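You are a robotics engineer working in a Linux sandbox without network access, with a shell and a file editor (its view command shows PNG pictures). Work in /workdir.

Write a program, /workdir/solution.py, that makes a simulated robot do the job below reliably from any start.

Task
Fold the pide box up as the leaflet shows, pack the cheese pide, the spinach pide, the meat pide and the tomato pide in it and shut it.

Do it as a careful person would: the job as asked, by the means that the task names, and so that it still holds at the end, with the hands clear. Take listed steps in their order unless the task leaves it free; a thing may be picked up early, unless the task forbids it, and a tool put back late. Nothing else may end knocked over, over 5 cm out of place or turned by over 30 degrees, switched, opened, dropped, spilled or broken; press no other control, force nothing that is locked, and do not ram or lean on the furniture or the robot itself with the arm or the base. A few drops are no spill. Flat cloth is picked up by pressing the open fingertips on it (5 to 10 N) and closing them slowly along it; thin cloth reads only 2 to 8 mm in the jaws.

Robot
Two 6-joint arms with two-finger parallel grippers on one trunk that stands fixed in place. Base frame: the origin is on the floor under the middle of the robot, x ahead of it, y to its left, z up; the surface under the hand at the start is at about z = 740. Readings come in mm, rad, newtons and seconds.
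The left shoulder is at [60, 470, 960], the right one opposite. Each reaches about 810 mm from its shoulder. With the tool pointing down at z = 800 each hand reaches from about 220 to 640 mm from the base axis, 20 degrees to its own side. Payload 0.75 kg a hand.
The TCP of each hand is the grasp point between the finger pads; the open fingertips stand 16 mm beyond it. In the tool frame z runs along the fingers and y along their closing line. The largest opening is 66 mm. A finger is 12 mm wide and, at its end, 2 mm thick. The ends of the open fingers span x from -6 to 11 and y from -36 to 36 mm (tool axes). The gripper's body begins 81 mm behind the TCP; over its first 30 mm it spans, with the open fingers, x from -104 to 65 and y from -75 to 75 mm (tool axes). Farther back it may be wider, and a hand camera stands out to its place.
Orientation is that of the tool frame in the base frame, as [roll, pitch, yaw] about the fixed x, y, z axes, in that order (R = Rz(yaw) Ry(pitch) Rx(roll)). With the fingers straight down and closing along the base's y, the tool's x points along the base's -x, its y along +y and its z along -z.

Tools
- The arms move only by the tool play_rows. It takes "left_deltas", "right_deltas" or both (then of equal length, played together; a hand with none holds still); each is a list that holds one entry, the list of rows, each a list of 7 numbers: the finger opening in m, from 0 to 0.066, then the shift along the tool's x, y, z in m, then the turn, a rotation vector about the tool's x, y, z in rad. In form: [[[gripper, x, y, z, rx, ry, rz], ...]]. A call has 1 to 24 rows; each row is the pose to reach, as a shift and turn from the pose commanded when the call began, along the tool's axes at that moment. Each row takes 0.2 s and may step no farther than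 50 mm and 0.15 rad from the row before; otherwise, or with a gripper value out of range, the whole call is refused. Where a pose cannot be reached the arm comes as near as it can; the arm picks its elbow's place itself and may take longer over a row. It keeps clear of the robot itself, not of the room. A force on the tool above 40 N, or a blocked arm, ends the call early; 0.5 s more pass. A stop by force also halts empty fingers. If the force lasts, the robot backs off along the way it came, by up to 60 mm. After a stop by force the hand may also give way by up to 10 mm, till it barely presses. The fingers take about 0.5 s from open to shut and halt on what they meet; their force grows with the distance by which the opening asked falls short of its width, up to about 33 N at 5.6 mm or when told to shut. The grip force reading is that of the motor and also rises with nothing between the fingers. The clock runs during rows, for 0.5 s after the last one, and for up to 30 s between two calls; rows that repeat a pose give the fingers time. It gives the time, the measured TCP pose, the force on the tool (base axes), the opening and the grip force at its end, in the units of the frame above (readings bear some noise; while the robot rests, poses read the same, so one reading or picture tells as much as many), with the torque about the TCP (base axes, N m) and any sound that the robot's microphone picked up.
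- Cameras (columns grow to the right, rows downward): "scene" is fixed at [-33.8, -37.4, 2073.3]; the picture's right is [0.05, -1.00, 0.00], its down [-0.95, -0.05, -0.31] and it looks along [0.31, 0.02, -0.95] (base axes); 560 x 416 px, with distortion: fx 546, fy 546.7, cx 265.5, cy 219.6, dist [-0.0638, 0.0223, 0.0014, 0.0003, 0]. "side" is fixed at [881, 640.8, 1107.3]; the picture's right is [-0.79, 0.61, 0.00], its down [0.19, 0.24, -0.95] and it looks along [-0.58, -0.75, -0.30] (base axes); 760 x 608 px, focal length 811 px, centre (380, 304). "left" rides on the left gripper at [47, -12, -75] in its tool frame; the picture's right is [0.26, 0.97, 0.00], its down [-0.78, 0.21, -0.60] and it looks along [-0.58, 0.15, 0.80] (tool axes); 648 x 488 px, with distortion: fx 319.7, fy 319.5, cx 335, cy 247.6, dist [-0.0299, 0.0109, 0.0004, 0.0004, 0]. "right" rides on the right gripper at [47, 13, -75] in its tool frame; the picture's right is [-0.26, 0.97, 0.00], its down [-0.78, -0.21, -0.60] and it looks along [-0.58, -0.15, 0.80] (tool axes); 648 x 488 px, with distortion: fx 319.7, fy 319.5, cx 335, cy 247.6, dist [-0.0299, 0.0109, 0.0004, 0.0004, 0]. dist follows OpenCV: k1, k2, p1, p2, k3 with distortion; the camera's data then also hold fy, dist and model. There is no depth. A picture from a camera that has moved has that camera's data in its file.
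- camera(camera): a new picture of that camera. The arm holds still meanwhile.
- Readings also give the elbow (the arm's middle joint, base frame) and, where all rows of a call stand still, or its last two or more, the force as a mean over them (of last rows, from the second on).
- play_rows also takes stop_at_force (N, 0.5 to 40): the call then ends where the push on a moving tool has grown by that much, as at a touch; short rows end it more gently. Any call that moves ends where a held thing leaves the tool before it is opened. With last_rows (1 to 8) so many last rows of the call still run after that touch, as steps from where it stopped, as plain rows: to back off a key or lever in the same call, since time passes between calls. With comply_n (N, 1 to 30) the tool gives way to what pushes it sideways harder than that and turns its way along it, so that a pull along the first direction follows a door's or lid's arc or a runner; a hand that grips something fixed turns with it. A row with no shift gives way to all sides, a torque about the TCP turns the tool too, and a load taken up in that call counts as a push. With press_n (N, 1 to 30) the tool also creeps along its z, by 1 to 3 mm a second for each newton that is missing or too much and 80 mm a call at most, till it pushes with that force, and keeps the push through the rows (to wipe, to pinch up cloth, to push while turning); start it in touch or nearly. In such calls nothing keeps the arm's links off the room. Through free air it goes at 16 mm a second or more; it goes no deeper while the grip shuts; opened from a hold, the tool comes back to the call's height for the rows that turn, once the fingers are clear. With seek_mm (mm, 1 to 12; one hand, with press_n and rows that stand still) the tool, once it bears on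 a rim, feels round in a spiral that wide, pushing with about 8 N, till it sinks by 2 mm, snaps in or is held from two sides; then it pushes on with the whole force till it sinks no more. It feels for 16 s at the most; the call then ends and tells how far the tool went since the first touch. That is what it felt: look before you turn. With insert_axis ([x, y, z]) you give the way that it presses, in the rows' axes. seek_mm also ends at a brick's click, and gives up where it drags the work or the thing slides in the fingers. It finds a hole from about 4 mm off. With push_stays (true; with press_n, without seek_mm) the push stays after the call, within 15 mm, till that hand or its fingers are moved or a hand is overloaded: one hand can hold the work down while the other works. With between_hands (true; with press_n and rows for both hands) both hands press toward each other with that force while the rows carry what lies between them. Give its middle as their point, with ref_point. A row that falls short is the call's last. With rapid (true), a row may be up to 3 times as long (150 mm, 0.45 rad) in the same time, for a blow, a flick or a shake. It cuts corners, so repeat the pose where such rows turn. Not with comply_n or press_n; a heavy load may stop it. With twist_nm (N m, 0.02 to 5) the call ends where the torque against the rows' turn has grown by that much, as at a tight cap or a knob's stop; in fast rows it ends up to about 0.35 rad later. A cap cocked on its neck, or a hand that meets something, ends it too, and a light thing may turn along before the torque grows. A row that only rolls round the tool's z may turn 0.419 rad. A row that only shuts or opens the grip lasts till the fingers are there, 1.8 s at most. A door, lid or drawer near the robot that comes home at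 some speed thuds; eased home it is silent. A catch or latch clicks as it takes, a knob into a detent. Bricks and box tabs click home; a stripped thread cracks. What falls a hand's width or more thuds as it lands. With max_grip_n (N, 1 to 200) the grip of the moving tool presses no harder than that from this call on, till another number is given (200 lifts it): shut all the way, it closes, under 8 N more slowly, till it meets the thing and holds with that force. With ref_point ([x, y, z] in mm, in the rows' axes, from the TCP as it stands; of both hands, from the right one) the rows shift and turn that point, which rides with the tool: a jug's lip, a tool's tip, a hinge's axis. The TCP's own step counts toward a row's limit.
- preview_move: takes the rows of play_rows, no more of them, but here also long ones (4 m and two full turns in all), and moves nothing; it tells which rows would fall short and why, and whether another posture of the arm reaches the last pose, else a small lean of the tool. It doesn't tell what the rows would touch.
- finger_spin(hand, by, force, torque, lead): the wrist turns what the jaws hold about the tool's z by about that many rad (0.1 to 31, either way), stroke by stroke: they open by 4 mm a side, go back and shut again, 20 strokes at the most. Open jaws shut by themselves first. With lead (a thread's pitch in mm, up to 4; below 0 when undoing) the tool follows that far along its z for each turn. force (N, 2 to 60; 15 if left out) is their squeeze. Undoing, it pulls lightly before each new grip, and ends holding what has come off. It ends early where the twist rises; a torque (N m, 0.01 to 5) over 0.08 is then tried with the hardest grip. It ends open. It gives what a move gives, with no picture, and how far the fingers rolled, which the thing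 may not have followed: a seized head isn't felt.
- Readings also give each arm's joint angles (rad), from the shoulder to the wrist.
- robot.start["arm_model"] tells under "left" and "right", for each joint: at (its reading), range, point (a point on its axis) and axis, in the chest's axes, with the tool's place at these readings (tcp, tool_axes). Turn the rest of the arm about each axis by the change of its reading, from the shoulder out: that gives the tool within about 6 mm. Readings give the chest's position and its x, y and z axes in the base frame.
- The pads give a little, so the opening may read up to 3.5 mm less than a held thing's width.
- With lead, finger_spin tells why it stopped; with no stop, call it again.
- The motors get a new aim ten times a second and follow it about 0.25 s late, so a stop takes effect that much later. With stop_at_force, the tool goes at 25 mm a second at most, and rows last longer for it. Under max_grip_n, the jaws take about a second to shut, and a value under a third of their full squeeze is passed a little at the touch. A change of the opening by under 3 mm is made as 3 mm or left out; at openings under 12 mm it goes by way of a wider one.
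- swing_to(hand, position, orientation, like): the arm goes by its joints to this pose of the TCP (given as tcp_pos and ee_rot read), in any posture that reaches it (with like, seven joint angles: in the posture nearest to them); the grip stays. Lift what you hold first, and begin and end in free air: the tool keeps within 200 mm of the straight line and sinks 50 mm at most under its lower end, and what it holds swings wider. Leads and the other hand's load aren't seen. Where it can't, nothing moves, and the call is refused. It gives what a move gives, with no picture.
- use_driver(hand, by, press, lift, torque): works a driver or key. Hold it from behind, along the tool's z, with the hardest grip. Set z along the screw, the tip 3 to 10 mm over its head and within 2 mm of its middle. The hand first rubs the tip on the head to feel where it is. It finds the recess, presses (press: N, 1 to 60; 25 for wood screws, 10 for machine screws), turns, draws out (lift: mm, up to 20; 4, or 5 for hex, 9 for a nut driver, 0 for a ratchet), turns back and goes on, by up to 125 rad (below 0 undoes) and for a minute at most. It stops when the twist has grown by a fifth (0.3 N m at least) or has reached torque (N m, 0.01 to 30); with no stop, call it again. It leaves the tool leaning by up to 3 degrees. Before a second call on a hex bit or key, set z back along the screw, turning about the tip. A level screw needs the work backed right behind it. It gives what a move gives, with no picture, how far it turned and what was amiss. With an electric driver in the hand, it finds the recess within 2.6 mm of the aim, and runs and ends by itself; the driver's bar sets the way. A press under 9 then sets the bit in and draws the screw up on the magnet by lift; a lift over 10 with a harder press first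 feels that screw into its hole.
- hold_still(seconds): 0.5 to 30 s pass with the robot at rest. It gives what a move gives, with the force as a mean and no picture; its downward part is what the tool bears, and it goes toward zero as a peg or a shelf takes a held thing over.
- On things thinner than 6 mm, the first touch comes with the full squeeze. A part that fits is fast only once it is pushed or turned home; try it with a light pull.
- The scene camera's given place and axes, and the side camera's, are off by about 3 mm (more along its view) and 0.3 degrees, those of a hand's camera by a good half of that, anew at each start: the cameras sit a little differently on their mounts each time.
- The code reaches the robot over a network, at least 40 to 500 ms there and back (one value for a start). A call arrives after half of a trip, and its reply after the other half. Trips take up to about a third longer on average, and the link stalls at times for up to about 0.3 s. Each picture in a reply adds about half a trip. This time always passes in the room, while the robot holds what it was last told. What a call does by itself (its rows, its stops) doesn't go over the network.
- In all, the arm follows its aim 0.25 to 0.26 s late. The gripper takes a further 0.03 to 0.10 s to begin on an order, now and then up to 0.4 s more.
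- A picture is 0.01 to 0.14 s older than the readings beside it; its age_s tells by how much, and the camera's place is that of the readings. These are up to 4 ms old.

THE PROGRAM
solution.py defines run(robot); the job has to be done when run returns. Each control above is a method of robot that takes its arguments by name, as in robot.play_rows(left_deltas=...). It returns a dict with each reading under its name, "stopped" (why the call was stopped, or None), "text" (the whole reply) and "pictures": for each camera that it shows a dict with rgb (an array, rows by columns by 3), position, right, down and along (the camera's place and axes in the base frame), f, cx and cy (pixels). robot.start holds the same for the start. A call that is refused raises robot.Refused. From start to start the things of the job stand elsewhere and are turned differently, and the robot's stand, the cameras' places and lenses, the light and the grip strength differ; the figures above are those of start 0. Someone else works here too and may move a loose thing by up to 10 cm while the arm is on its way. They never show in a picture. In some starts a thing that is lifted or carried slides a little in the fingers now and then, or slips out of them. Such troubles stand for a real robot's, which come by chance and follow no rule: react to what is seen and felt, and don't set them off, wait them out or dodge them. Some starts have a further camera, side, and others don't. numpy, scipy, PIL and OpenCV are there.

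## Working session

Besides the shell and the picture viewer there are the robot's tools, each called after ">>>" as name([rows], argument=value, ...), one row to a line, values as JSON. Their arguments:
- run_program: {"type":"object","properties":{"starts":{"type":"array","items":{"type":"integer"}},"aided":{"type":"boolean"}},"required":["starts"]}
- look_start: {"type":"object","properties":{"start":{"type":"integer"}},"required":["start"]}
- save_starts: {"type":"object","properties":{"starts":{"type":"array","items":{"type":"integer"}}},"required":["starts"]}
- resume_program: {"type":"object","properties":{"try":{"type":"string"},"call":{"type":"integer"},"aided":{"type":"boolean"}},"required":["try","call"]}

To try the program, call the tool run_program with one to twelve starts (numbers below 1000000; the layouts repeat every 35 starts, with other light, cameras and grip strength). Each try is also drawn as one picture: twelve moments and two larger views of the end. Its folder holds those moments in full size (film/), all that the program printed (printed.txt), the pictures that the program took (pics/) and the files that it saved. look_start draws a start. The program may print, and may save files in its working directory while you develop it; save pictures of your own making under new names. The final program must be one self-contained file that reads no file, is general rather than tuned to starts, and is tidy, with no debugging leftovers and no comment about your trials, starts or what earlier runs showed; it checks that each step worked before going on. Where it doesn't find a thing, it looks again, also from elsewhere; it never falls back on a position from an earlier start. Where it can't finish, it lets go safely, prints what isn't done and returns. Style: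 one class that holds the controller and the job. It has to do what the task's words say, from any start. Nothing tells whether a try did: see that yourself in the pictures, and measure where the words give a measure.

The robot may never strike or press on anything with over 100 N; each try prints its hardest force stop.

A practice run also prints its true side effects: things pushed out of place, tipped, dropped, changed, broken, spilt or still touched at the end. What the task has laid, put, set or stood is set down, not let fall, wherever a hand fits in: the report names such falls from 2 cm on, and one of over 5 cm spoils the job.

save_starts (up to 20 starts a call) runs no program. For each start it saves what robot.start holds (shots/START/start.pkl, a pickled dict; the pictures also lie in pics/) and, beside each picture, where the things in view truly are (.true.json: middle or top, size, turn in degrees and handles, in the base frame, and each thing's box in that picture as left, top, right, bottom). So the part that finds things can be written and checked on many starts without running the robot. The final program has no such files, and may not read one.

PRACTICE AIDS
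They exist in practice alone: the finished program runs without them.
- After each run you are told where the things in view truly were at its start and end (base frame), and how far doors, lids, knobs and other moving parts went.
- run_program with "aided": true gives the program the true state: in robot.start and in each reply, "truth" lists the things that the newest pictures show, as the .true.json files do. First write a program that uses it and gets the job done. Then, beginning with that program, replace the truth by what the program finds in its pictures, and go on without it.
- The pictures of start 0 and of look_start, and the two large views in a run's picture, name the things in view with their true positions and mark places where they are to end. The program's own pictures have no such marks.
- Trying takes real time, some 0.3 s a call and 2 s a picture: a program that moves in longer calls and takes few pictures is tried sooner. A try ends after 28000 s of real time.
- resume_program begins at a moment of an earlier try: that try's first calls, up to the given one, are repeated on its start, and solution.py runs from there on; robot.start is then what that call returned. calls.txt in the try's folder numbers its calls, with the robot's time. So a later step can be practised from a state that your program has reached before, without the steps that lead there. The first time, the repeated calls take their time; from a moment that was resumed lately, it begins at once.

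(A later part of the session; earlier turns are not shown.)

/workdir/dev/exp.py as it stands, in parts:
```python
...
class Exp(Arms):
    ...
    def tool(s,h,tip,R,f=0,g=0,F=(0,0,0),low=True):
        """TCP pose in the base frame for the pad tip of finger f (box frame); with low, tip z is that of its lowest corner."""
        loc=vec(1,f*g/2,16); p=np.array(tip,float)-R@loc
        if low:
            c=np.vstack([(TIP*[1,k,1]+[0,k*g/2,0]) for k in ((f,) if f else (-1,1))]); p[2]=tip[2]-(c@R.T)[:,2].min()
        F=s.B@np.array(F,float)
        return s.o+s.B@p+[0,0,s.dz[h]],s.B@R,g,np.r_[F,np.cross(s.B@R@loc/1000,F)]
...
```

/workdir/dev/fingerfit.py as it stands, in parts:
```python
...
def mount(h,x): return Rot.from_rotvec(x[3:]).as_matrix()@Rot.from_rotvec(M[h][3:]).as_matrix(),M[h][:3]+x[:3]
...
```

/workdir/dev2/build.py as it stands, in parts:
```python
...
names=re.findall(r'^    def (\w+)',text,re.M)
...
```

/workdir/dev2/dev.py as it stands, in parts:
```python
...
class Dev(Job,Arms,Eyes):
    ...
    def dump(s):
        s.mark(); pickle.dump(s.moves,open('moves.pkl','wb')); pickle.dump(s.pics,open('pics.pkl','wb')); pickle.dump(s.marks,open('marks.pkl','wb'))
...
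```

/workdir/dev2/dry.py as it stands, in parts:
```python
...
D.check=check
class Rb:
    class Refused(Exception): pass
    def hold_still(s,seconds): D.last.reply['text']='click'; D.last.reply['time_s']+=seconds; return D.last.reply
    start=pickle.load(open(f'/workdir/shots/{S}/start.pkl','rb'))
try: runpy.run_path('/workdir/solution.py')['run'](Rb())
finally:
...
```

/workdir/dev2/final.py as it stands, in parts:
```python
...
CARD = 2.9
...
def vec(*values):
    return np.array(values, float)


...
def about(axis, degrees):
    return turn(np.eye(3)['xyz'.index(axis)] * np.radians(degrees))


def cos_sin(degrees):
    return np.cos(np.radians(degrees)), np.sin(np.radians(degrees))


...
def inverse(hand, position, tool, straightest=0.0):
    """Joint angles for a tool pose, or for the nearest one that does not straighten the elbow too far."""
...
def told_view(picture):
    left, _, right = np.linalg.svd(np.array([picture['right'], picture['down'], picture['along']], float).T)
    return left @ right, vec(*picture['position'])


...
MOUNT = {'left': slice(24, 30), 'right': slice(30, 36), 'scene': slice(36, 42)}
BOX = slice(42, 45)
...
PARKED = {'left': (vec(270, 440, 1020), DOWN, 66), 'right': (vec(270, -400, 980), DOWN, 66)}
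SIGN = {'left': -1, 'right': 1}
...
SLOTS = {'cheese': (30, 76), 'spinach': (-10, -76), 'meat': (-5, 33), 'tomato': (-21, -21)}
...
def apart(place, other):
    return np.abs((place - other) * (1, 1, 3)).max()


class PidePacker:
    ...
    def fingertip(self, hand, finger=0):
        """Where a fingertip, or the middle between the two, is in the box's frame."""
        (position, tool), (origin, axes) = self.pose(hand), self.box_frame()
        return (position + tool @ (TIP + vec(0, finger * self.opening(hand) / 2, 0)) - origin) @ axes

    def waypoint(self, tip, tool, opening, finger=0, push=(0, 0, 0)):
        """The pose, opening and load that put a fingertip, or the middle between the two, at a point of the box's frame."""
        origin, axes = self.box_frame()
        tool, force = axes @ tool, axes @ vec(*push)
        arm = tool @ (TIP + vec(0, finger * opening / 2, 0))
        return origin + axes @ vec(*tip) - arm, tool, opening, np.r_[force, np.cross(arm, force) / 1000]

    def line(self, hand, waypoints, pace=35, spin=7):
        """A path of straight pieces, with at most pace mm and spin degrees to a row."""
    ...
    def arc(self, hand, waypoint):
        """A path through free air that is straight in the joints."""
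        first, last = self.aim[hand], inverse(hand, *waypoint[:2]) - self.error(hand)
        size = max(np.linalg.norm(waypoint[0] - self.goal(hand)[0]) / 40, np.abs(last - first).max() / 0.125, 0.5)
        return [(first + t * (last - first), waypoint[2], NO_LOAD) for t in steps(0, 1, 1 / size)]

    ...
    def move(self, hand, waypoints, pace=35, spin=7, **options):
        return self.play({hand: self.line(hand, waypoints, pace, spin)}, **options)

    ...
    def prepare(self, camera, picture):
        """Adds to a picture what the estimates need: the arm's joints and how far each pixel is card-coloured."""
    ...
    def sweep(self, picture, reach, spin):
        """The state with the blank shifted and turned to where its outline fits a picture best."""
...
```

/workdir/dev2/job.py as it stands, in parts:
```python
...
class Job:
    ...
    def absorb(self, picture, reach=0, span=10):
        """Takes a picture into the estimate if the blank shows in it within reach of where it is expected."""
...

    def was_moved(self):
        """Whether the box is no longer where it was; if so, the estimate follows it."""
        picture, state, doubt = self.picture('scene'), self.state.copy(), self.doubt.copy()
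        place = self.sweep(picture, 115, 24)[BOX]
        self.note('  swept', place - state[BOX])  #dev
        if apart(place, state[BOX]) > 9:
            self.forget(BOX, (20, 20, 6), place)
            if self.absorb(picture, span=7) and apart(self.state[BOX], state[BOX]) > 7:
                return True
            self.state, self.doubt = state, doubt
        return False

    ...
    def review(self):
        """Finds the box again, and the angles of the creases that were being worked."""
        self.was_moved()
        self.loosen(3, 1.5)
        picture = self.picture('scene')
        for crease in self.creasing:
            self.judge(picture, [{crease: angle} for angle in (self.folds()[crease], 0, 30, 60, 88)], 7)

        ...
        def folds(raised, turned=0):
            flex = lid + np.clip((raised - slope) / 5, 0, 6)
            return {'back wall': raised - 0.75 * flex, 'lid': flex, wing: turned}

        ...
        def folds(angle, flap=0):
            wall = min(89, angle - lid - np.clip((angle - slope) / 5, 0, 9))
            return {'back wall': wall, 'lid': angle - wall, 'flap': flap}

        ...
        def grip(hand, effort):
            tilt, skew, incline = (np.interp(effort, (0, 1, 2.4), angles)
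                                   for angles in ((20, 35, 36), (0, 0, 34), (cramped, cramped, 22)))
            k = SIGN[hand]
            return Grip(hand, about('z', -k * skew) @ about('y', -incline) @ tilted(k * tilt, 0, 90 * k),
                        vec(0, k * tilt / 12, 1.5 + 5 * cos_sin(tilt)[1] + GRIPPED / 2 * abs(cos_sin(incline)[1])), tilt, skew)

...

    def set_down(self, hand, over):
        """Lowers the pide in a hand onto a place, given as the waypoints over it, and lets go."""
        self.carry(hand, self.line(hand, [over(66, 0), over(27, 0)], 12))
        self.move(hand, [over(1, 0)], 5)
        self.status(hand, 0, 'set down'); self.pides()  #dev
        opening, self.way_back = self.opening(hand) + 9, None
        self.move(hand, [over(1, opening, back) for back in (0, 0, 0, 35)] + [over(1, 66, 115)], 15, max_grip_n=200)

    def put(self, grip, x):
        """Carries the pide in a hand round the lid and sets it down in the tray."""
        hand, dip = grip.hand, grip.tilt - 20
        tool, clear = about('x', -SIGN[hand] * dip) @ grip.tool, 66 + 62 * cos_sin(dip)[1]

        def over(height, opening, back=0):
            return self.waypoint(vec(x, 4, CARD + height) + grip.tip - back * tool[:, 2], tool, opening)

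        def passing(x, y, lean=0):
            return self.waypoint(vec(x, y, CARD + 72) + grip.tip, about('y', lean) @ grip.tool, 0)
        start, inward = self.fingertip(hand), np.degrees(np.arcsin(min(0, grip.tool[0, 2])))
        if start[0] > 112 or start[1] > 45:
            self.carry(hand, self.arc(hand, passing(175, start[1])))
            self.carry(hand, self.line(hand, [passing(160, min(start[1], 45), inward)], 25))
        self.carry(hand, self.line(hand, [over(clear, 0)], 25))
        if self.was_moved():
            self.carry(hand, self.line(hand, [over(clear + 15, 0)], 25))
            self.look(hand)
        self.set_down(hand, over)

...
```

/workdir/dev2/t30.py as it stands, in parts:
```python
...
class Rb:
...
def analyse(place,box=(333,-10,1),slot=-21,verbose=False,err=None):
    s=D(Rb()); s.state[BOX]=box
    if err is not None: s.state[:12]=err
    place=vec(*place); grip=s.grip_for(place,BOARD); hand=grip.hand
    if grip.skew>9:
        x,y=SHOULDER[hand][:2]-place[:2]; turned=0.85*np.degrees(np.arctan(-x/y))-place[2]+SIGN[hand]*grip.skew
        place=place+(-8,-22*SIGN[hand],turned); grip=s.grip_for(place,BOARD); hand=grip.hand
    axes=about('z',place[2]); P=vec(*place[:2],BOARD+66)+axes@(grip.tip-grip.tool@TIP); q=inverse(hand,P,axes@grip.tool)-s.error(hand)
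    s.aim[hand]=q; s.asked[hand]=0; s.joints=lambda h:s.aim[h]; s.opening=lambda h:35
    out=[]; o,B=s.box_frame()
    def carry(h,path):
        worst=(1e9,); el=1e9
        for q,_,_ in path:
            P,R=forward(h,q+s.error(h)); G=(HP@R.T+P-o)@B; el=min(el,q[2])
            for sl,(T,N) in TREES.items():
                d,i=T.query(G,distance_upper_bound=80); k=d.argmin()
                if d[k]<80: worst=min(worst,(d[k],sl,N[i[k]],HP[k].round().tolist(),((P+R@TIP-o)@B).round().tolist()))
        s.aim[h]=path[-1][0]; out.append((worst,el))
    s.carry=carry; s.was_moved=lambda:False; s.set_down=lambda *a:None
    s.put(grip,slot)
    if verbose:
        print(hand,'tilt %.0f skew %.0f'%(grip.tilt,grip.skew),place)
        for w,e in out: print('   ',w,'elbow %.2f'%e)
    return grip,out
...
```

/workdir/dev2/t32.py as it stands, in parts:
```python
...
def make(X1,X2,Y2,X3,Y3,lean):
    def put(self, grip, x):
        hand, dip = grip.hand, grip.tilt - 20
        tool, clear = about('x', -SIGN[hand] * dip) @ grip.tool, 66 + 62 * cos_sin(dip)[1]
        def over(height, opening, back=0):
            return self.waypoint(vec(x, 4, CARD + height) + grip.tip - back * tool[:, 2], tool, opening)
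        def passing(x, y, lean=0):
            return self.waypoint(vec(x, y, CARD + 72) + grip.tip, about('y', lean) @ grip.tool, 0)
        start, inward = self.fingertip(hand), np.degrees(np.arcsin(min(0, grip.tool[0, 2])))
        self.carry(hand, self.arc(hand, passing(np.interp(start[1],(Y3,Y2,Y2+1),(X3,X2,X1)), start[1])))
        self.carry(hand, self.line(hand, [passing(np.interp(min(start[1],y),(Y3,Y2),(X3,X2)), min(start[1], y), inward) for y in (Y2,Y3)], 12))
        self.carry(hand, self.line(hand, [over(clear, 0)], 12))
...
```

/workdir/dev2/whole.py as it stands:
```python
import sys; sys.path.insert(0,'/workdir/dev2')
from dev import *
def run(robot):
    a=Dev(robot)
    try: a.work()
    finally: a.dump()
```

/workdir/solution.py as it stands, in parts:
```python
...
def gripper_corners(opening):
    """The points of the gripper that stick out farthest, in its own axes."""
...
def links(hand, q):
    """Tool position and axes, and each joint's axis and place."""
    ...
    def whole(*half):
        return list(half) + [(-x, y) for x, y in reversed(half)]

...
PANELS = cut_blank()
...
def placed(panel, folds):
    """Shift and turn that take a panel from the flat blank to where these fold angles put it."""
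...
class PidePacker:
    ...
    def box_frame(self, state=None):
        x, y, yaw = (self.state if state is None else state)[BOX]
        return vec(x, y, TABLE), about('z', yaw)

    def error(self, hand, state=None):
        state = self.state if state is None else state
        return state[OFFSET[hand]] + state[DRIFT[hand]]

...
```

```bash
cd /workdir/dev2 && python - <<'E'
s=open('job.py').read()
old=s[s.index("    def set_down(self, hand, over):"):s.index("        self.move(hand, [over(1, 0)], 5)")]
new='''    def set_down(self, hand, over, *route):
        """Lowers the pide in a hand onto a place, given as the waypoints over it, and lets go."""
        self.carry(hand, self.line(hand, [*route, over(66, 0), over(27, 0)], 12))
'''
s=s.replace(old,new)
old=s[s.index("        def passing(x, y, lean=0):"):s.index("        self.carry(hand, self.line(hand, [over(clear, 0)], 25))")]
new='''        def passing(y):
            return self.waypoint(vec(np.interp(y, (front, 120), (165, 200)), y, CARD + 72) + grip.tip, upright, 0)
        start = self.fingertip(hand)
        if start[0] > 112 or start[1] > 45:
            route = [passing(min(start[1], y)) for y in (start[1], 120, front)]
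            self.carry(hand, self.arc(hand, route[0]))
            self.carry(hand, self.line(hand, route[1:], 25))
            self.way_back += tuple(route[::-1])
'''
s=s.replace(old,new)
s=s.replace('''        tool, clear = about('x', -SIGN[hand] * dip) @ grip.tool, 66 + 62 * cos_sin(dip)[1]
''','''        tool, clear = about('x', -SIGN[hand] * dip) @ grip.tool, 66 + 62 * cos_sin(dip)[1]
        upright, front = about('y', np.degrees(np.arcsin(min(0, grip.tool[0, 2])))) @ grip.tool, 45 - 1.6 * dip
''')
s=s.replace("def was_moved(self):","def was_moved(self, reach=115):").replace("self.sweep(picture, 115, 24)[BOX]","self.sweep(picture, reach, 24)[BOX]")
s=s.replace("if self.absorb(picture, span=7) and apart(self.state[BOX], state[BOX]) > 7:","if self.absorb(picture, 24, 7) and apart(self.state[BOX], state[BOX]) > 7:")
s=s.replace('''were being worked."""
        self.was_moved()
''','''were being worked."""
        self.was_moved(220)
''')
open('job.py','w').write(s)
E
diff job_v7.py job.py; sed -i 's/s.carry=carry;/s.way_back=(); s.carry=carry;/' t30.py
cat > t33.py <<'E'
import sys; sys.path.insert(0,'/workdir/dev2')
from t32 import *
C=[];E=[]
for S,k,p in places:
    for box in ((322,-15,-2),(335,-5,1),(352,-12,3)):
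        g,out=analyse(p,box,SLOTS[k][0]); C.append([o[0][0] if o[0][0]<1e8 else 80 for o in out]); E.append([o[1] for o in out])
        if min(C[-1])<15 or min(E[-1])<.72: print(S,k,box,g.hand,round(g.tilt),np.round(C[-1]),np.round(np.array(E[-1])*100),min(out)[0][1:])
C,E=np.array(C),np.array(E); print(C.min(0).round(),np.percentile(C,10,axis=0).round(),(E.min(0)*100).round(),(np.percentile(E,10,axis=0)*100).round())
E
cat > t34.py <<'E'
"""was_moved on stored scene pictures with a displaced estimate"""
import sys,glob,pickle,os,copy,time
sys.path[:0]=['/workdir/dev2']; import dev; from geo import *
os.makedirs('/tmp/t34',exist_ok=True); os.chdir('/tmp/t34')
rng=np.random.default_rng(0)
def load(d):
    P=pickle.load(open(d+'/pics.pkl','rb')); F=[f for f in sorted(glob.glob(d+'/pics/*.png')) if '/000_' not in f]
    assert len(F)==len(P),(len(F),len(P)); return list(zip(P,F))
res={}
for d in sorted(glob.glob('/workdir/runs/084_*'))[::2]:
    L=open(d+'/out.txt').read(); swept={int(m) for m in re.findall(r'\[(\d+) \d+s\]\s+swept',L)}
    PF=[(p,f) for p,f in load(d) if p['camera']=='scene' and p['n'] in swept]
    for p,f in PF[1::4]:
        for size,reach in ((0,115),(100,115),(0,220),(170,220)):
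            a=rng.uniform(0,6.28); off=vec(size*np.cos(a),size*np.sin(a),rng.uniform(-12,12)*(size>0)); r=[]
            for second in (0,24):
                s=dev.Dev.__new__(dev.Dev); s.__dict__.update(copy.deepcopy(p['vars'])); s.out=open('o.txt','w'); s.log_fit=lambda *a:None
                rgb=cv2.imread(f)[:,:,::-1]; s.picture=lambda c:s.prepare(c,dict(p['picture'],rgb=rgb))
                ab=s.absorb; s.absorb=lambda pic,reach=0,span=10:ab(pic,second,span)
                true=s.state[BOX].copy(); s.state[BOX]+=off; t=time.process_time(); m=s.was_moved(reach); t=time.process_time()-t
                ok=apart(s.state[BOX],true)<9; res.setdefault((size,reach,second),[]).append((ok,t))
                if not ok: print(d[-8:],p['n'],size,reach,second,m,(s.state[BOX]-true).round())
                if size==0: break
for k,v in res.items(): print(k,np.sum(v,0)[0],len(v),'t %.1f'%np.mean(v,0)[1])
E
export OMP_NUM_THREADS=1 OPENBLAS_NUM_THREADS=1; (timeout 500 python t34.py > /tmp/t34.txt 2>&1 &); timeout 500 python t33.py | tail -30
```

```text
123c123
<     def was_moved(self):
---
>     def was_moved(self, reach=115):
126c126
<         place = self.sweep(picture, 115, 24)[BOX]
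---
>         place = self.sweep(picture, reach, 24)[BOX]
130c130
<             if self.absorb(picture, span=7) and apart(self.state[BOX], state[BOX]) > 7:
---
>             if self.absorb(picture, 24, 7) and apart(self.state[BOX], state[BOX]) > 7:
140c140
<         self.was_moved()
---
>         self.was_moved(220)
820c820
<     def set_down(self, hand, over):
---
>     def set_down(self, hand, over, *route):
822c822
<         self.carry(hand, self.line(hand, [over(66, 0), over(27, 0)], 12))
---
>         self.carry(hand, self.line(hand, [*route, over(66, 0), over(27, 0)], 12))
831a832
>         upright, front = about('y', np.degrees(np.arcsin(min(0, grip.tool[0, 2])))) @ grip.tool, 45 - 1.6 * dip
836,838c837,839
<         def passing(x, y, lean=0):
<             return self.waypoint(vec(x, y, CARD + 72) + grip.tip, about('y', lean) @ grip.tool, 0)
<         start, inward = self.fingertip(hand), np.degrees(np.arcsin(min(0, grip.tool[0, 2])))
---
>         def passing(y):
>             return self.waypoint(vec(np.interp(y, (front, 120), (165, 200)), y, CARD + 72) + grip.tip, upright, 0)
>         start = self.fingertip(hand)
840,841c841,844
<             self.carry(hand, self.arc(hand, passing(175, start[1])))
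<             self.carry(hand, self.line(hand, [passing(160, min(start[1], 45), inward)], 25))
---
>             route = [passing(min(start[1], y)) for y in (start[1], 120, front)]
>             self.carry(hand, self.arc(hand, route[0]))
>             self.carry(hand, self.line(hand, route[1:], 25))
>             self.way_back += tuple(route[::-1])
33 spinach (352, -12, 3) right 35 [45. 45. 32.] [67. 67. 85.] (36, 'far side', [10.0, -20.0, 16.0], [90.0, 10.0, 85.0])
[21. 21. 24.] [29. 27. 24.] [67. 67. 84.] [83. 77. 90.]
```

```bash
cd /workdir/dev2 && cat /tmp/t34.txt; cp whole.py ../solution.py.dev && python - <<'E'
s=open('dry.py').read()
s=s.replace("runpy.run_path('/workdir/solution.py')","runpy.run_path('/workdir/dev2/whole.py')")
s=s.replace("class Rb:",'''if os.environ.get('CLEAR'):
    from scipy.spatial import cKDTree
    GRID={}
    for n,(_,_,_,o) in PANELS.items():
        if n=='base': continue
        g=np.array([(x,y) for x in np.linspace(o[:,0].min(),o[:,0].max(),int(np.ptp(o[:,0])/5)+2) for y in np.linspace(o[:,1].min(),o[:,1].max(),int(np.ptp(o[:,1])/5)+2)])
        GRID[n]=np.array([(*p,CARD/2) for p in g if cv2.pointPolygonTest(o.astype(np.float32),tuple(map(float,p)),True)>-.5])
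    def body(g):
        half=g/2; P=[(5,k*(half+40),-45) for k in (-1,1)]
        for xs,y,zs in (((-104,-55),22,(-98,-135)),((45,65),24,(-76,-95)),((-30,14),max(52,42+half),(-70,-105))):
            P+=[(x,yy,z) for x in np.linspace(*xs,3) for yy in np.linspace(-y,y,7) for z in np.linspace(*zs,3)]
        return np.array(P+[(35*np.cos(a),35*np.sin(a),-z) for a in np.arange(0,6.3,.6) for z in range(105,240,20)])
    play=D.play; CL={}
    def played(s,paths,free=False,rest=0,carrying=False,**o):
        if free or s.nowname.startswith('pack'):
            f=s.folds(); pts=[];names=[]
            for n,g in GRID.items():
                sh,ax=placed(n,f); pts.append(g@ax.T+sh); names+=[n]*len(g)
            T=cKDTree(np.vstack(pts)); O,B=s.box_frame()
            for h,path in paths.items():
                site=(s.nowname[:22] if not s.nowname.startswith('pack') else 'pack',h,'>'.join(f'{f.name}:{f.lineno}' for f in traceback.extract_stack() if f.filename.endswith('job.py') and f.name not in ('work','insist','<dictcomp>'))[-60:])
                for i,(q,g,_) in enumerate(path):
                    g=max(g,35) if carrying else g
                    P,R,_,J=links(h,q+s.error(h))
                    for part,H in (('body',body(g)),('finger',gripper_corners(g)[[*range(16),*range(len(gripper_corners(g))//2,len(gripper_corners(g))//2+16)]])):
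                        d,k=T.query((H@R.T+P-O)@B,distance_upper_bound=40); j=d.argmin()
                        if d[j]<40: CL[site+(part,)]=min(CL.get(site+(part,),(99,)),(round(d[j]),names[k[j]],H[j].round().tolist(),f'{i+1}/{len(path)}',S))
        return play(s,paths,free,rest,carrying,**o)
    D.play=played
    import atexit; atexit.register(lambda:pickle.dump(CL,open(f'/tmp/clear_{S}.pkl','wb')))
class Rb:''')
open('dry.py','w').write(s)
E
rm ../solution.py.dev; cat > clears.py <<'E'
import pickle,subprocess,os,sys,numpy as np
from concurrent.futures import ThreadPoolExecutor as T
def go(S):
    r=subprocess.run(['python','dry.py',str(S)],env=dict(os.environ,CLEAR='1',OMP_NUM_THREADS='1',OPENBLAS_NUM_THREADS='1'),capture_output=True,text=True)
    if 'packed and shut' not in r.stdout or 'SETB' in r.stdout: print(S,r.stdout[-600:],r.stderr[-600:])
    return pickle.load(open(f'/tmp/clear_{S}.pkl','rb'))
M=list(T(2).map(go,[int(a) for a in sys.argv[1:]] or range(35))); keys=list(dict.fromkeys(k for m in M for k in m))
for k in keys:
    v=sorted(m[k] for m in M if k in m)
    if v[0][0]<(16 if k[3]=='body' else 7): print(*k,v[0],'med',v[len(v)//2][0],'n',len(v))
E
time timeout 560 python clears.py
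```

```text
fold the far side and  left fold_side:354>bring:173>shove:215 finger (2, 'lid', [-1.0, 35.0, 16.0], '1/6', 0) med 2 n 35
fold the far side and  right fold_side:354>bring:173>shove:215 finger (1, 'front wall', [-1.0, -35.0, 16.0], '1/6', 10) med 1 n 35
fold the far side and  right fold_side:357>prise:273>nip:305 finger (1, 'far side', [10.0, 35.0, 16.0], '1/7', 0) med 1 n 35
fold the far side and  right fold_side:358>scoop:326 finger (6, 'far front ear', [10.0, -24.0, 16.0], '1/3', 0) med 6 n 35
fold the near side and left fold_side:354>bring:173>shove:215 finger (2, 'lid', [10.0, 35.0, 16.0], '1/6', 0) med 2 n 35
fold the near side and right fold_side:354>bring:173>shove:215 finger (1, 'front wall', [10.0, -35.0, 16.0], '1/6', 0) med 1 n 35
fold the near side and right fold_side:357>prise:273>nip:305 finger (0, 'near side', [-1.0, 35.0, 16.0], '1/7', 0) med 0 n 35
fold the near side and right fold_side:358>scoop:326 finger (6, 'near front ear', [-1.0, -24.0, 16.0], '1/3', 0) med 6 n 35
fold and lock the fron right close_front:379>crease_front:391>prise:273>nip:305 finger (1, 'wall top', [10.0, 29.0, 16.0], '1/7', 0) med 1 n 35
fold and lock the fron right close_front:381>seat_tabs:442 body (1, 'inner wall', [5.0, -52.0, -45.0], '1/5', 0) med 1 n 35
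fold and lock the fron right close_front:381>seat_tabs:442 finger (5, 'front wall', [10.0, -14.0, 16.0], '1/5', 0) med 5 n 35
fold and lock the fron left close_front:381>seat_tabs:444 finger (4, 'near front ear', [12.0, 5.0, 7.0], '1/10', 0) med 4 n 35
raise the lid left raise_lid:495>prise:273>nip:305 finger (2, 'lid', [10.0, -26.0, 16.0], '1/7', 0) med 2 n 35
fold the far wing left fold_wing:527>turn_wing:551 body (8, 'flap', [65.0, 24.0, -76.0], '4/4', 0) med 8 n 35
fold the far wing left fold_wing:529>press_wing:576 body (10, 'flap', [14.0, 25.0, -70.0], '8/8', 0) med 10 n 35
fold the near wing left fold_wing:529>press_wing:574 finger (6, 'flap', [-1.0, 35.0, 16.0], '8/11', 0) med 6 n 35
fold the near wing left fold_wing:529>press_wing:576 finger (1, 'flap', [-27.0, 55.0, -46.0], '8/8', 0) med 1 n 35
fold the near wing left fold_wing:529>press_wing:576 body (10, 'flap', [-30.0, 50.0, -70.0], '7/8', 0) med 10 n 35
pack left pack:902>put:842>carry:816 body (14, 'far wing', [65.0, -24.0, -95.0], '6/6', 2) med 35 n 29
pack left pack:902>put:843>carry:816 body (12, 'far wing', [65.0, -24.0, -95.0], '2/4', 2) med 34 n 33
pack left pack:902>put:849>set_down:826 body (12, 'far side', [5.0, 62.0, -45.0], '1/12', 1) med 24 n 35
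shut the lid right shut_lid:614>tuck_in:664 finger (2, 'wall top', [-1.0, -2.0, 16.0], '1/12', 0) med 2 n 35
shut the lid left shut_lid:615>press_shut:688 body (1, 'lid', [-104.0, -15.0, -98.0], '1/6', 0) med 1 n 35
shut the lid left shut_lid:615>press_shut:688 finger (0, 'lid', [15.0, 42.0, -11.0], '4/6', 0) med 0 n 35
shut the lid right shut_lid:615>press_shut:692 finger (3, 'wall top', [10.0, -12.0, 16.0], '1/8', 0) med 3 n 35
shut the lid left shut_lid:616>park:67 body (13, 'flap', [5.0, -73.0, -45.0], '1/11', 0) med 13 n 35
shut the lid left shut_lid:616>park:67 finger (2, 'lid', [16.0, -46.0, -19.0], '2/11', 0) med 2 n 35
real	6m2.783s
user	7m56.106s
sys	0m1.890s
```

```bash
cat /tmp/t34.txt; cd /workdir/dev2; sed -n 826,852p job.py; diff -q ../solution.py final_085.py; pgrep -af python | head
```

```text
        self.move(hand, [over(1, opening, back) for back in (0, 0, 0, 35)] + [over(1, 66, 115)], 15, max_grip_n=200)

    def put(self, grip, x):
        """Carries the pide in a hand round the lid and sets it down in the tray."""
        hand, dip = grip.hand, grip.tilt - 20
        tool, clear = about('x', -SIGN[hand] * dip) @ grip.tool, 66 + 62 * cos_sin(dip)[1]
        upright, front = about('y', np.degrees(np.arcsin(min(0, grip.tool[0, 2])))) @ grip.tool, 45 - 1.6 * dip

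        def over(height, opening, back=0):
            return self.waypoint(vec(x, 4, CARD + height) + grip.tip - back * tool[:, 2], tool, opening)

        def passing(y):
            return self.waypoint(vec(np.interp(y, (front, 120), (165, 200)), y, CARD + 72) + grip.tip, upright, 0)
        start = self.fingertip(hand)
        if start[0] > 112 or start[1] > 45:
            route = [passing(min(start[1], y)) for y in (start[1], 120, front)]
            self.carry(hand, self.arc(hand, route[0]))
            self.carry(hand, self.line(hand, route[1:], 25))
            self.way_back += tuple(route[::-1])
        self.carry(hand, self.line(hand, [over(clear, 0)], 25))
        if self.was_moved():
            self.carry(hand, self.line(hand, [over(clear + 15, 0)], 25))
            self.look(hand)
        self.set_down(hand, over)

    def nudge(self, place, x):
        """Slides a pide along the tray's floor toward a side wall with two fingertips."""
```

```bash
cd /workdir/dev2 && sed -i "s#'/workdir/runs/084_\*'))\[::2\]#'/workdir/runs/084_*'))[int(sys.argv[1])::6]#; s#PF\[1::4\]#PF[2::7]#; s#((0,115),(100,115),(0,220),(170,220))#((100,115),(0,220),(170,220))#" t34.py && export OMP_NUM_THREADS=1 OPENBLAS_NUM_THREADS=1 && (timeout 200 python -u t34.py 0 > /tmp/a.txt 2>&1 & timeout 200 python -u t34.py 3 > /tmp/b.txt 2>&1; wait); cat /tmp/a.txt /tmp/b.txt
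```

```text
(no output)
```

```bash
cd /workdir/dev2 && sed -i "s#if not ok: print(d\[-8:\],p\['n'\],size,reach,second,m,(s.state\[BOX\]-true).round())#print(d[-8:],p['n'],size,reach,second,m,'OK' if ok else 'BAD',(s.state[BOX]-true).round(),'%.1f s'%t)#; s#PF\[2::7\]#PF[::-1][1::6]#" t34.py && export OMP_NUM_THREADS=1 OPENBLAS_NUM_THREADS=1 && (timeout 90 python -u t34.py 0 > /tmp/a.txt 2>&1 & timeout 90 python -u t34.py 3 > /tmp/b.txt 2>&1; wait); cat /tmp/a.txt /tmp/b.txt
```

```text
_start18 505 100 115 0 True OK [ 0. -3.  0.] 2.3 s
_start18 505 100 115 24 True OK [ 0. -3.  0.] 2.4 s
_start18 505 0 220 0 False OK [0. 0. 0.] 8.8 s
_start18 505 170 220 0 True OK [ 0. -3.  0.] 8.5 s
_start18 505 170 220 24 True OK [ 0. -3.  0.] 8.0 s
_start18 466 100 115 0 True OK [ 1. -4.  0.] 2.4 s
_start18 466 100 115 24 True OK [ 1. -4.  0.] 2.4 s
_start18 466 0 220 0 False OK [0. 0. 0.] 8.5 s
_start18 466 170 220 0 True OK [ 1. -4.  0.] 8.4 s
_start18 466 170 220 24 True OK [ 1. -4.  0.] 8.5 s
_start18 427 100 115 0 True OK [ 1. -4.  0.] 2.3 s
_start18 427 100 115 24 True OK [ 1. -4.  0.] 2.4 s
_start18 427 0 220 0 False OK [0. 0. 0.] 8.9 s
_start18 427 170 220 0 True OK [ 1. -4.  0.] 8.6 s
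_start22 470 100 115 0 True OK [-1.  0. -0.] 2.4 s
_start22 470 100 115 24 True OK [-1.  0. -0.] 2.3 s
_start22 470 0 220 0 False OK [0. 0. 0.] 8.7 s
_start22 470 170 220 0 True OK [-1.  0. -0.] 8.8 s
_start22 470 170 220 24 True OK [-1.  0. -0.] 8.3 s
_start22 432 100 115 0 True OK [-0.  0. -0.] 2.4 s
_start22 432 100 115 24 True OK [-0.  0. -0.] 2.5 s
_start22 432 0 220 0 False OK [0. 0. 0.] 8.2 s
_start22 432 170 220 0 True OK [-0.  0. -0.] 8.0 s
_start22 432 170 220 24 True OK [-0.  0. -0.] 8.3 s
_start22 381 100 115 0 True OK [-0.  1. -0.] 2.2 s
_start22 381 100 115 24 True OK [-0.  1. -0.] 2.2 s
_start22 381 0 220 0 False OK [0. 0. 0.] 9.4 s
_start22 381 170 220 0 True OK [-0.  1. -0.] 8.6 s
```

```bash
cd /workdir/dev2 && cat > t35.py <<'E'
import sys,glob,pickle,os,copy,json
sys.path[:0]=['/workdir/dev2']; import dev; from geo import *
os.makedirs('/tmp/t34',exist_ok=True); os.chdir('/tmp/t34')
M=pickle.load(open('/workdir/runs/084_start22/marks.pkl','rb')); v=M['fold the flap']
j=json.load(open('/workdir/runs/085_start86/pics/472_scene.json')); j=j.get('camera',j) if isinstance(j.get('camera'),dict) else j
print(list(j))
rgb=cv2.imread('/workdir/runs/085_start86/pics/472_scene.png')[:,:,::-1]
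for second in (0,24):
    s=dev.Dev.__new__(dev.Dev); s.__dict__.update(copy.deepcopy(v)); s.out=open('o.txt','w'); s.log_fit=lambda p,st,d,f,m,g:print('   fit',f,m,g)
    s.joints=lambda h:inverse(h,*PARKED[h][:2]); s.mount['scene']=told_view(j); s.state[MOUNT['scene']]=0; s.tints['scene'][:]=0; s.state[BOX]=(333,-10,1)
    s.picture=lambda c:s.prepare(c,dict(j,rgb=rgb)); ab=s.absorb; s.absorb=lambda pic,reach=0,span=10:ab(pic,second,span)
    print(second,s.was_moved(220),s.state[BOX],'true (310, -155, 8)')
E
OMP_NUM_THREADS=1 timeout 100 python t35.py
```

```text
['position', 'right', 'down', 'along', 'f', 'cx', 'cy', 'fy', 'dist', 'model', 'age_s']
   fit 355 4 True
0 True [ 307.1 -151.     8.4] true (310, -155, 8)
   fit 355 3 True
24 True [ 307.1 -150.9    8.4] true (310, -155, 8)
```

```bash
cd /workdir/dev2 && sed -i 's/if self.absorb(picture, 24, 7) and apart/if self.absorb(picture, span=7) and apart/' job.py && OMP_NUM_THREADS=1 python dry.py 16 | tail -3 && python build.py && grep -cE "self\.(note|mark|status|peek|pides|log_)|truth|#dev" ../solution.py; diff final_085.py ../solution.py
```

```text
[253 657s]    CHECK left reach 0.72 line [25, 34, 902, 811, 816]
The box is folded, packed and shut.
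time 799.8999999999994 calls 307
1735 lines; longest 136 ; duplicates set()
unused __init__
unused run
0
485c485
<     def was_moved(self):
---
>     def was_moved(self, reach=115):
488c488
<         place = self.sweep(picture, 115, 24)[BOX]
---
>         place = self.sweep(picture, reach, 24)[BOX]
501c501
<         self.was_moved()
---
>         self.was_moved(220)
1148c1148
<     def set_down(self, hand, over):
---
>     def set_down(self, hand, over, *route):
1150c1150
<         self.carry(hand, self.line(hand, [over(66, 0), over(27, 0)], 12))
---
>         self.carry(hand, self.line(hand, [*route, over(66, 0), over(27, 0)], 12))
1158a1159
>         upright, front = about('y', np.degrees(np.arcsin(min(0, grip.tool[0, 2])))) @ grip.tool, 45 - 1.6 * dip
1163,1165c1164,1166
<         def passing(x, y, lean=0):
<             return self.waypoint(vec(x, y, CARD + 72) + grip.tip, about('y', lean) @ grip.tool, 0)
<         start, inward = self.fingertip(hand), np.degrees(np.arcsin(min(0, grip.tool[0, 2])))
---
>         def passing(y):
>             return self.waypoint(vec(np.interp(y, (front, 120), (165, 200)), y, CARD + 72) + grip.tip, upright, 0)
>         start = self.fingertip(hand)
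1167,1168c1168,1171
<             self.carry(hand, self.arc(hand, passing(175, start[1])))
<             self.carry(hand, self.line(hand, [passing(160, min(start[1], 45), inward)], 25))
---
>             route = [passing(min(start[1], y)) for y in (start[1], 120, front)]
>             self.carry(hand, self.arc(hand, route[0]))
>             self.carry(hand, self.line(hand, route[1:], 25))
>             self.way_back += tuple(route[::-1])
```

>>> run_program(starts=[121,91,94,95,96,97,98,99,100,101,102,104])

```text
start 121: the program ran to its end; ended at 874 s after 448 calls; force stops 0; side effects: none; picture: runs/086_start121/film.png
truly, at the start (base frame, mm): pide box middle [366.0, 52.0, 741.0], turned 32.0 degrees; cheese pide middle [633.0, -234.0, 763.0], turned 94.0 degrees; pide box inside top [365.0, 54.0, 743.0], turned 32.0 degrees; spinach pide middle [632.0, -80.0, 762.0], turned 89.0 degrees; meat pide middle [630.0, 74.0, 762.0], turned 93.0 degrees; tomato pide middle [629.0, 228.0, 763.0], turned 88.0 degrees; pide box right back ear middle [422.0, 218.0, 741.0], turned to 0.0 degrees (shut 90.0, open 0.0); pide box back wall middle [307.0, 146.0, 741.0], turned to -0.0 degrees (shut 90.0, open 0.0); pide box right lid wing middle [355.0, 305.0, 741.0], turned to 0.0 degrees (shut 90.0, open 0.0); pide box right side middle [481.0, 125.0, 741.0], turned to 0.0 degrees (shut 90.0, open 0.0); pide box left front ear middle [311.0, -115.0, 741.0], turned to 0.0 degrees (shut 90.0, open 0.0); pide box lid middle [251.0, 235.0, 741.0], turned to 0.0 degrees (shut 90.0, open 0.0); pide box wall top middle [440.0, -65.0, 741.0], turned to -0.0 degrees (shut 90.0, open 0.0); pide box inner wall middle [454.0, -87.0, 741.0], turned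 to -0.0 degrees (shut 90.0, open 0.0); pide box left side middle [251.0, -20.0, 741.0], turned to 0.0 degrees (shut 90.0, open 0.0); pide box front wall middle [425.0, -41.0, 741.0], turned to -0.0 degrees (shut 90.0, open 0.0)
truly, at the end (base frame, mm): pide box middle [332.0, 0.0, 741.0], turned 2.0 degrees; cheese pide middle [408.0, 3.0, 754.0], turned 93.0 degrees; pide box inside top [332.0, 2.0, 743.0], turned 2.0 degrees; spinach pide middle [258.0, 3.0, 753.0], turned 92.0 degrees; meat pide middle [366.0, 3.0, 753.0], turned 91.0 degrees; tomato pide middle [311.0, 3.0, 754.0], turned 91.0 degrees; pide box wall top middle [335.0, -83.0, 790.0], turned to 86.1 degrees (shut 90.0, open 0.0); pide box left front ear middle [254.0, -87.0, 765.0], turned to 89.6 degrees (shut 90.0, open 0.0); pide box front wall middle [336.0, -87.0, 766.0], turned to 89.4 degrees (shut 90.0, open 0.0); pide box inner wall middle [335.0, -80.0, 766.0], turned to 93.1 degrees (shut 90.0, open 0.0); pide box lid flap middle [335.0, -75.0, 764.0], turned to 85.0 degrees (shut 90.0, open 0.0); pide box right front ear middle [417.0, -80.0, 765.0], turned to 89.6 degrees (shut 90.0, open 0.0); mosaic lamp shade middle [470.0, 750.0, 799.0], turned -90.0 degrees; pide box back wall middle [328.0, 88.0, 766.0], turned to 87.5 degrees (shut 90.0, open 0.0); pide box left back ear middle [244.0, 80.0, 765.0], turned to 89.5 degrees (shut 90.0, open 0.0)
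truly, parts that move: pide box right back ear turns from 90 (shut) to 0 (open) degrees: 0 at the start, -22.1 to 148.6 on the way, 89.5 at the end; pide box back wall turns from 90 (shut) to 0 (open) degrees: -0 at the start, -0.5 to 90.6 on the way, 87.5 at the end; pide box right lid wing turns from 90 (shut) to 0 (open) degrees: 0 at the start, 0 to 166.9 on the way, 89 at the end; pide box right side turns from 90 (shut) to 0 (open) degrees: 0 at the start, 0 to 144 on the way, 91.3 at the end; pide box left front ear turns from 90 (shut) to 0 (open) degrees: 0 at the start, -22.5 to 157.1 on the way, 89.6 at the end; pide box lid turns from 90 (shut) to 0 (open) degrees: 0 at the start, -0.4 to 94.5 on the way, 94.5 at the end; pide box wall top turns from 90 (shut) to 0 (open) degrees: -0 at the start, -0.6 to 88.9 on the way, 86.1 at the end; pide box inner wall turns from 90 (shut) to 0 (open) degrees: -0 at the start, -0 to 124.4 on the way, 93.1 at the end
The box is folded, packed and shut.

start 91: the program ran to its end; ended at 879 s after 435 calls; force stops 0; side effects: none; picture: runs/086_start91/film.png
truly, at the start (base frame, mm): pide box middle [359.0, -170.0, 741.0], turned 3.0 degrees; cheese pide middle [610.0, 103.0, 763.0], turned -84.0 degrees; pide box inside top [359.0, -168.0, 743.0], turned 3.0 degrees; spinach pide middle [617.0, -51.0, 762.0], turned -89.0 degrees; meat pide middle [623.0, -205.0, 762.0], turned -85.0 degrees; tomato pide middle [630.0, -359.0, 763.0], turned -90.0 degrees; pide box front wall middle [365.0, -280.0, 741.0], turned to -0.0 degrees (shut 90.0, open 0.0); pide box wall top middle [366.0, -308.0, 741.0], turned to -0.0 degrees (shut 90.0, open 0.0); pide box inner wall middle [368.0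, -334.0, 741.0], turned to -0.0 degrees (shut 90.0, open 0.0); pide box left front ear middle [229.0, -289.0, 741.0], turned to -0.0 degrees (shut 90.0, open 0.0); pide box left lid wing middle [223.0, 43.0, 741.0], turned to 0.0 degrees (shut 90.0, open 0.0); pide box lid middle [348.0, 46.0, 741.0], turned to 0.0 degrees (shut 90.0, open 0.0); pide box right front ear middle [500.0, -275.0, 741.0], turned to -0.0 degrees (shut 90.0, open 0.0); pide box lid flap middle [343.0, 147.0, 741.0], turned to 0.0 degrees (shut 90.0, open 0.0); pide box left side middle [224.0, -176.0, 741.0], turned to 0.0 degrees (shut 90.0, open 0.0); pide box back wall middle [354.0, -59.0, 741.0], turned to -0.0 degrees (shut 90.0, open 0.0)
truly, at the end (base frame, mm): pide box middle [329.0, -9.0, 741.0], turned 0.0 degrees; cheese pide middle [403.0, -3.0, 754.0], turned -91.0 degrees; pide box inside top [329.0, -7.0, 743.0], turned 0.0 degrees; spinach pide middle [255.0, -5.0, 753.0], turned -91.0 degrees; meat pide middle [361.0, -2.0, 753.0], turned -89.0 degrees; tomato pide middle [306.0, -4.0, 754.0], turned -89.0 degrees; mosaic lamp shade middle [470.0, 600.0, 799.0], turned -90.0 degrees; pide box wall top middle [329.0, -93.0, 790.0], turned to 85.5 degrees (shut 90.0, open 0.0); pide box left front ear middle [247.0, -93.0, 765.0], turned to 89.6 degrees (shut 90.0, open 0.0); pide box front wall middle [329.0, -96.0, 766.0], turned to 89.4 degrees (shut 90.0, open 0.0); pide box inner wall middle [329.0, -89.0, 767.0], turned to 93.8 degrees (shut 90.0, open 0.0); pide box lid flap middle [329.0, -84.0, 763.0], turned to 84.7 degrees (shut 90.0, open 0.0); pide box right front ear middle [411.0, -92.0, 765.0], turned to 89.6 degrees (shut 90.0, open 0.0); brass shade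 ring middle [400.0, 720.0, 747.0], turned -90.0 degrees; pide box back wall middle [329.0, 79.0, 766.0], turned to 87.5 degrees (shut 90.0, open 0.0); pide box left back ear middle [245.0, 74.0, 765.0], turned to 89.5 degrees (shut 90.0, open 0.0)
truly, parts that move: pide box front wall turns from 90 (shut) to 0 (open) degrees: -0 at the start, -0.2 to 91.9 on the way, 89.4 at the end; pide box wall top turns from 90 (shut) to 0 (open) degrees: -0 at the start, -0.5 to 90.3 on the way, 85.5 at the end; pide box inner wall turns from 90 (shut) to 0 (open) degrees: -0 at the start, -0 to 124.7 on the way, 93.8 at the end; pide box left front ear turns from 90 (shut) to 0 (open) degrees: -0 at the start, -21.9 to 157.8 on the way, 89.6 at the end; pide box left lid wing turns from 90 (shut) to 0 (open) degrees: 0 at the start, 0 to 172 on the way, 92.5 at the end; pide box lid turns from 90 (shut) to 0 (open) degrees: 0 at the start, -0.7 to 94.8 on the way, 94.7 at the end; pide box right front ear turns from 90 (shut) to 0 (open) degrees: -0 at the start, -21.9 to 154 on the way, 89.6 at the end; pide box lid flap turns from 90 (shut) to 0 (open) degrees: 0 at the start, -20.1 to 108.5 on the way, 84.7 at the end
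The box is folded, packed and shut.

start 94: the program ran to its end; ended at 823 s after 421 calls; force stops 0; side effects: none; picture: runs/086_start94/film.png
truly, at the start (base frame, mm): pide box middle [287.0, 70.0, 741.0], turned 30.0 degrees; cheese pide middle [532.0, 99.0, 763.0], turned -92.0 degrees; pide box inside top [286.0, 71.0, 743.0], turned 30.0 degrees; spinach pide middle [518.0, -54.0, 762.0], turned -97.0 degrees; meat pide middle [504.0, -207.0, 762.0], turned -93.0 degrees; tomato pide middle [489.0, -361.0, 763.0], turned -98.0 degrees; pide box right side middle [405.0, 137.0, 741.0], turned to 0.0 degrees (shut 90.0, open 0.0); pide board middle [511.0, -131.0, 746.0], turned -95.0 degrees; pide box front wall middle [342.0, -27.0, 741.0], turned to -0.0 degrees (shut 90.0, open 0.0); pide box back wall middle [232.0, 166.0, 741.0], turned to -0.0 degrees (shut 90.0, open 0.0); pide box right front ear middle [461.0, 39.0, 741.0], turned to -0.0 degrees (shut 90.0, open 0.0); pide box right back ear middle [350.0, 232.0, 741.0], turned to 0.0 degrees (shut 90.0, open 0.0); pide box inner wall middle [369.0, -74.0, 741.0], turned to -0.0 degrees (shut 90.0, open 0.0); pide box wall top middle [356.0, -50.0, 741.0], turned to -0.0 degrees (shut 90.0, open 0.0); pide box left side middle [169.0, 2.0, 741.0], turned to 0.0 degrees (shut 90.0, open 0.0); pide box left front ear middle [225.0, -95.0, 741.0], turned to -0.0 degrees (shut 90.0, open 0.0)
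truly, at the end (base frame, mm): pide box middle [352.0, -5.0, 741.0], turned 2.0 degrees; cheese pide middle [426.0, 6.0, 754.0], turned -90.0 degrees; pide box inside top [351.0, -3.0, 743.0], turned 2.0 degrees; spinach pide middle [278.0, -5.0, 753.0], turned -88.0 degrees; meat pide middle [384.0, 6.0, 753.0], turned -88.0 degrees; tomato pide middle [331.0, -4.0, 754.0], turned -89.0 degrees; pide box wall top middle [355.0, -88.0, 790.0], turned to 86.8 degrees (shut 90.0, open 0.0); pide box left front ear middle [273.0, -92.0, 765.0], turned to 89.6 degrees (shut 90.0, open 0.0); pide box front wall middle [355.0, -92.0, 766.0], turned to 89.4 degrees (shut 90.0, open 0.0); pide box inner wall middle [355.0, -85.0, 766.0], turned to 92.3 degrees (shut 90.0, open 0.0); pide box lid flap middle [355.0, -80.0, 772.0], turned to 87.5 degrees (shut 90.0, open 0.0); pide box right front ear middle [437.0, -85.0, 765.0], turned to 89.6 degrees (shut 90.0, open 0.0); pide board middle [515.0, -132.0, 746.0], turned -95.0 degrees; pide box left side middle [241.0, -10.0, 766.0], turned to 91.2 degrees (shut 90.0, open 0.0); pide box left lid wing middle [245.0, -6.0, 772.0], turned to 91.1 degrees (shut 90.0, open 0.0); pide box back wall middle [348.0, 83.0, 766.0], turned to 87.3 degrees (shut 90.0, open 0.0)
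truly, parts that move: pide box right side turns from 90 (shut) to 0 (open) degrees: 0 at the start, 0 to 143.8 on the way, 91.3 at the end; pide box front wall turns from 90 (shut) to 0 (open) degrees: -0 at the start, -0.2 to 90.7 on the way, 89.4 at the end; pide box back wall turns from 90 (shut) to 0 (open) degrees: -0 at the start, -1 to 90.6 on the way, 87.3 at the end; pide box right front ear turns from 90 (shut) to 0 (open) degrees: -0 at the start, -21.9 to 153.8 on the way, 89.6 at the end; pide box right back ear turns from 90 (shut) to 0 (open) degrees: 0 at the start, -21.7 to 147.9 on the way, 89.5 at the end; pide box inner wall turns from 90 (shut) to 0 (open) degrees: -0 at the start, -0 to 124.4 on the way, 92.3 at the end; pide box wall top turns from 90 (shut) to 0 (open) degrees: -0 at the start, -0.7 to 91.2 on the way, 86.8 at the end; pide box left side turns from 90 (shut) to 0 (open) degrees: 0 at the start, 0 to 143.4 on the way, 91.2 at the end
The box is folded, packed and shut.

start 95: the program ran to its end; ended at 830 s after 416 calls; force stops 0; side effects: none; picture: runs/086_start95/film.png
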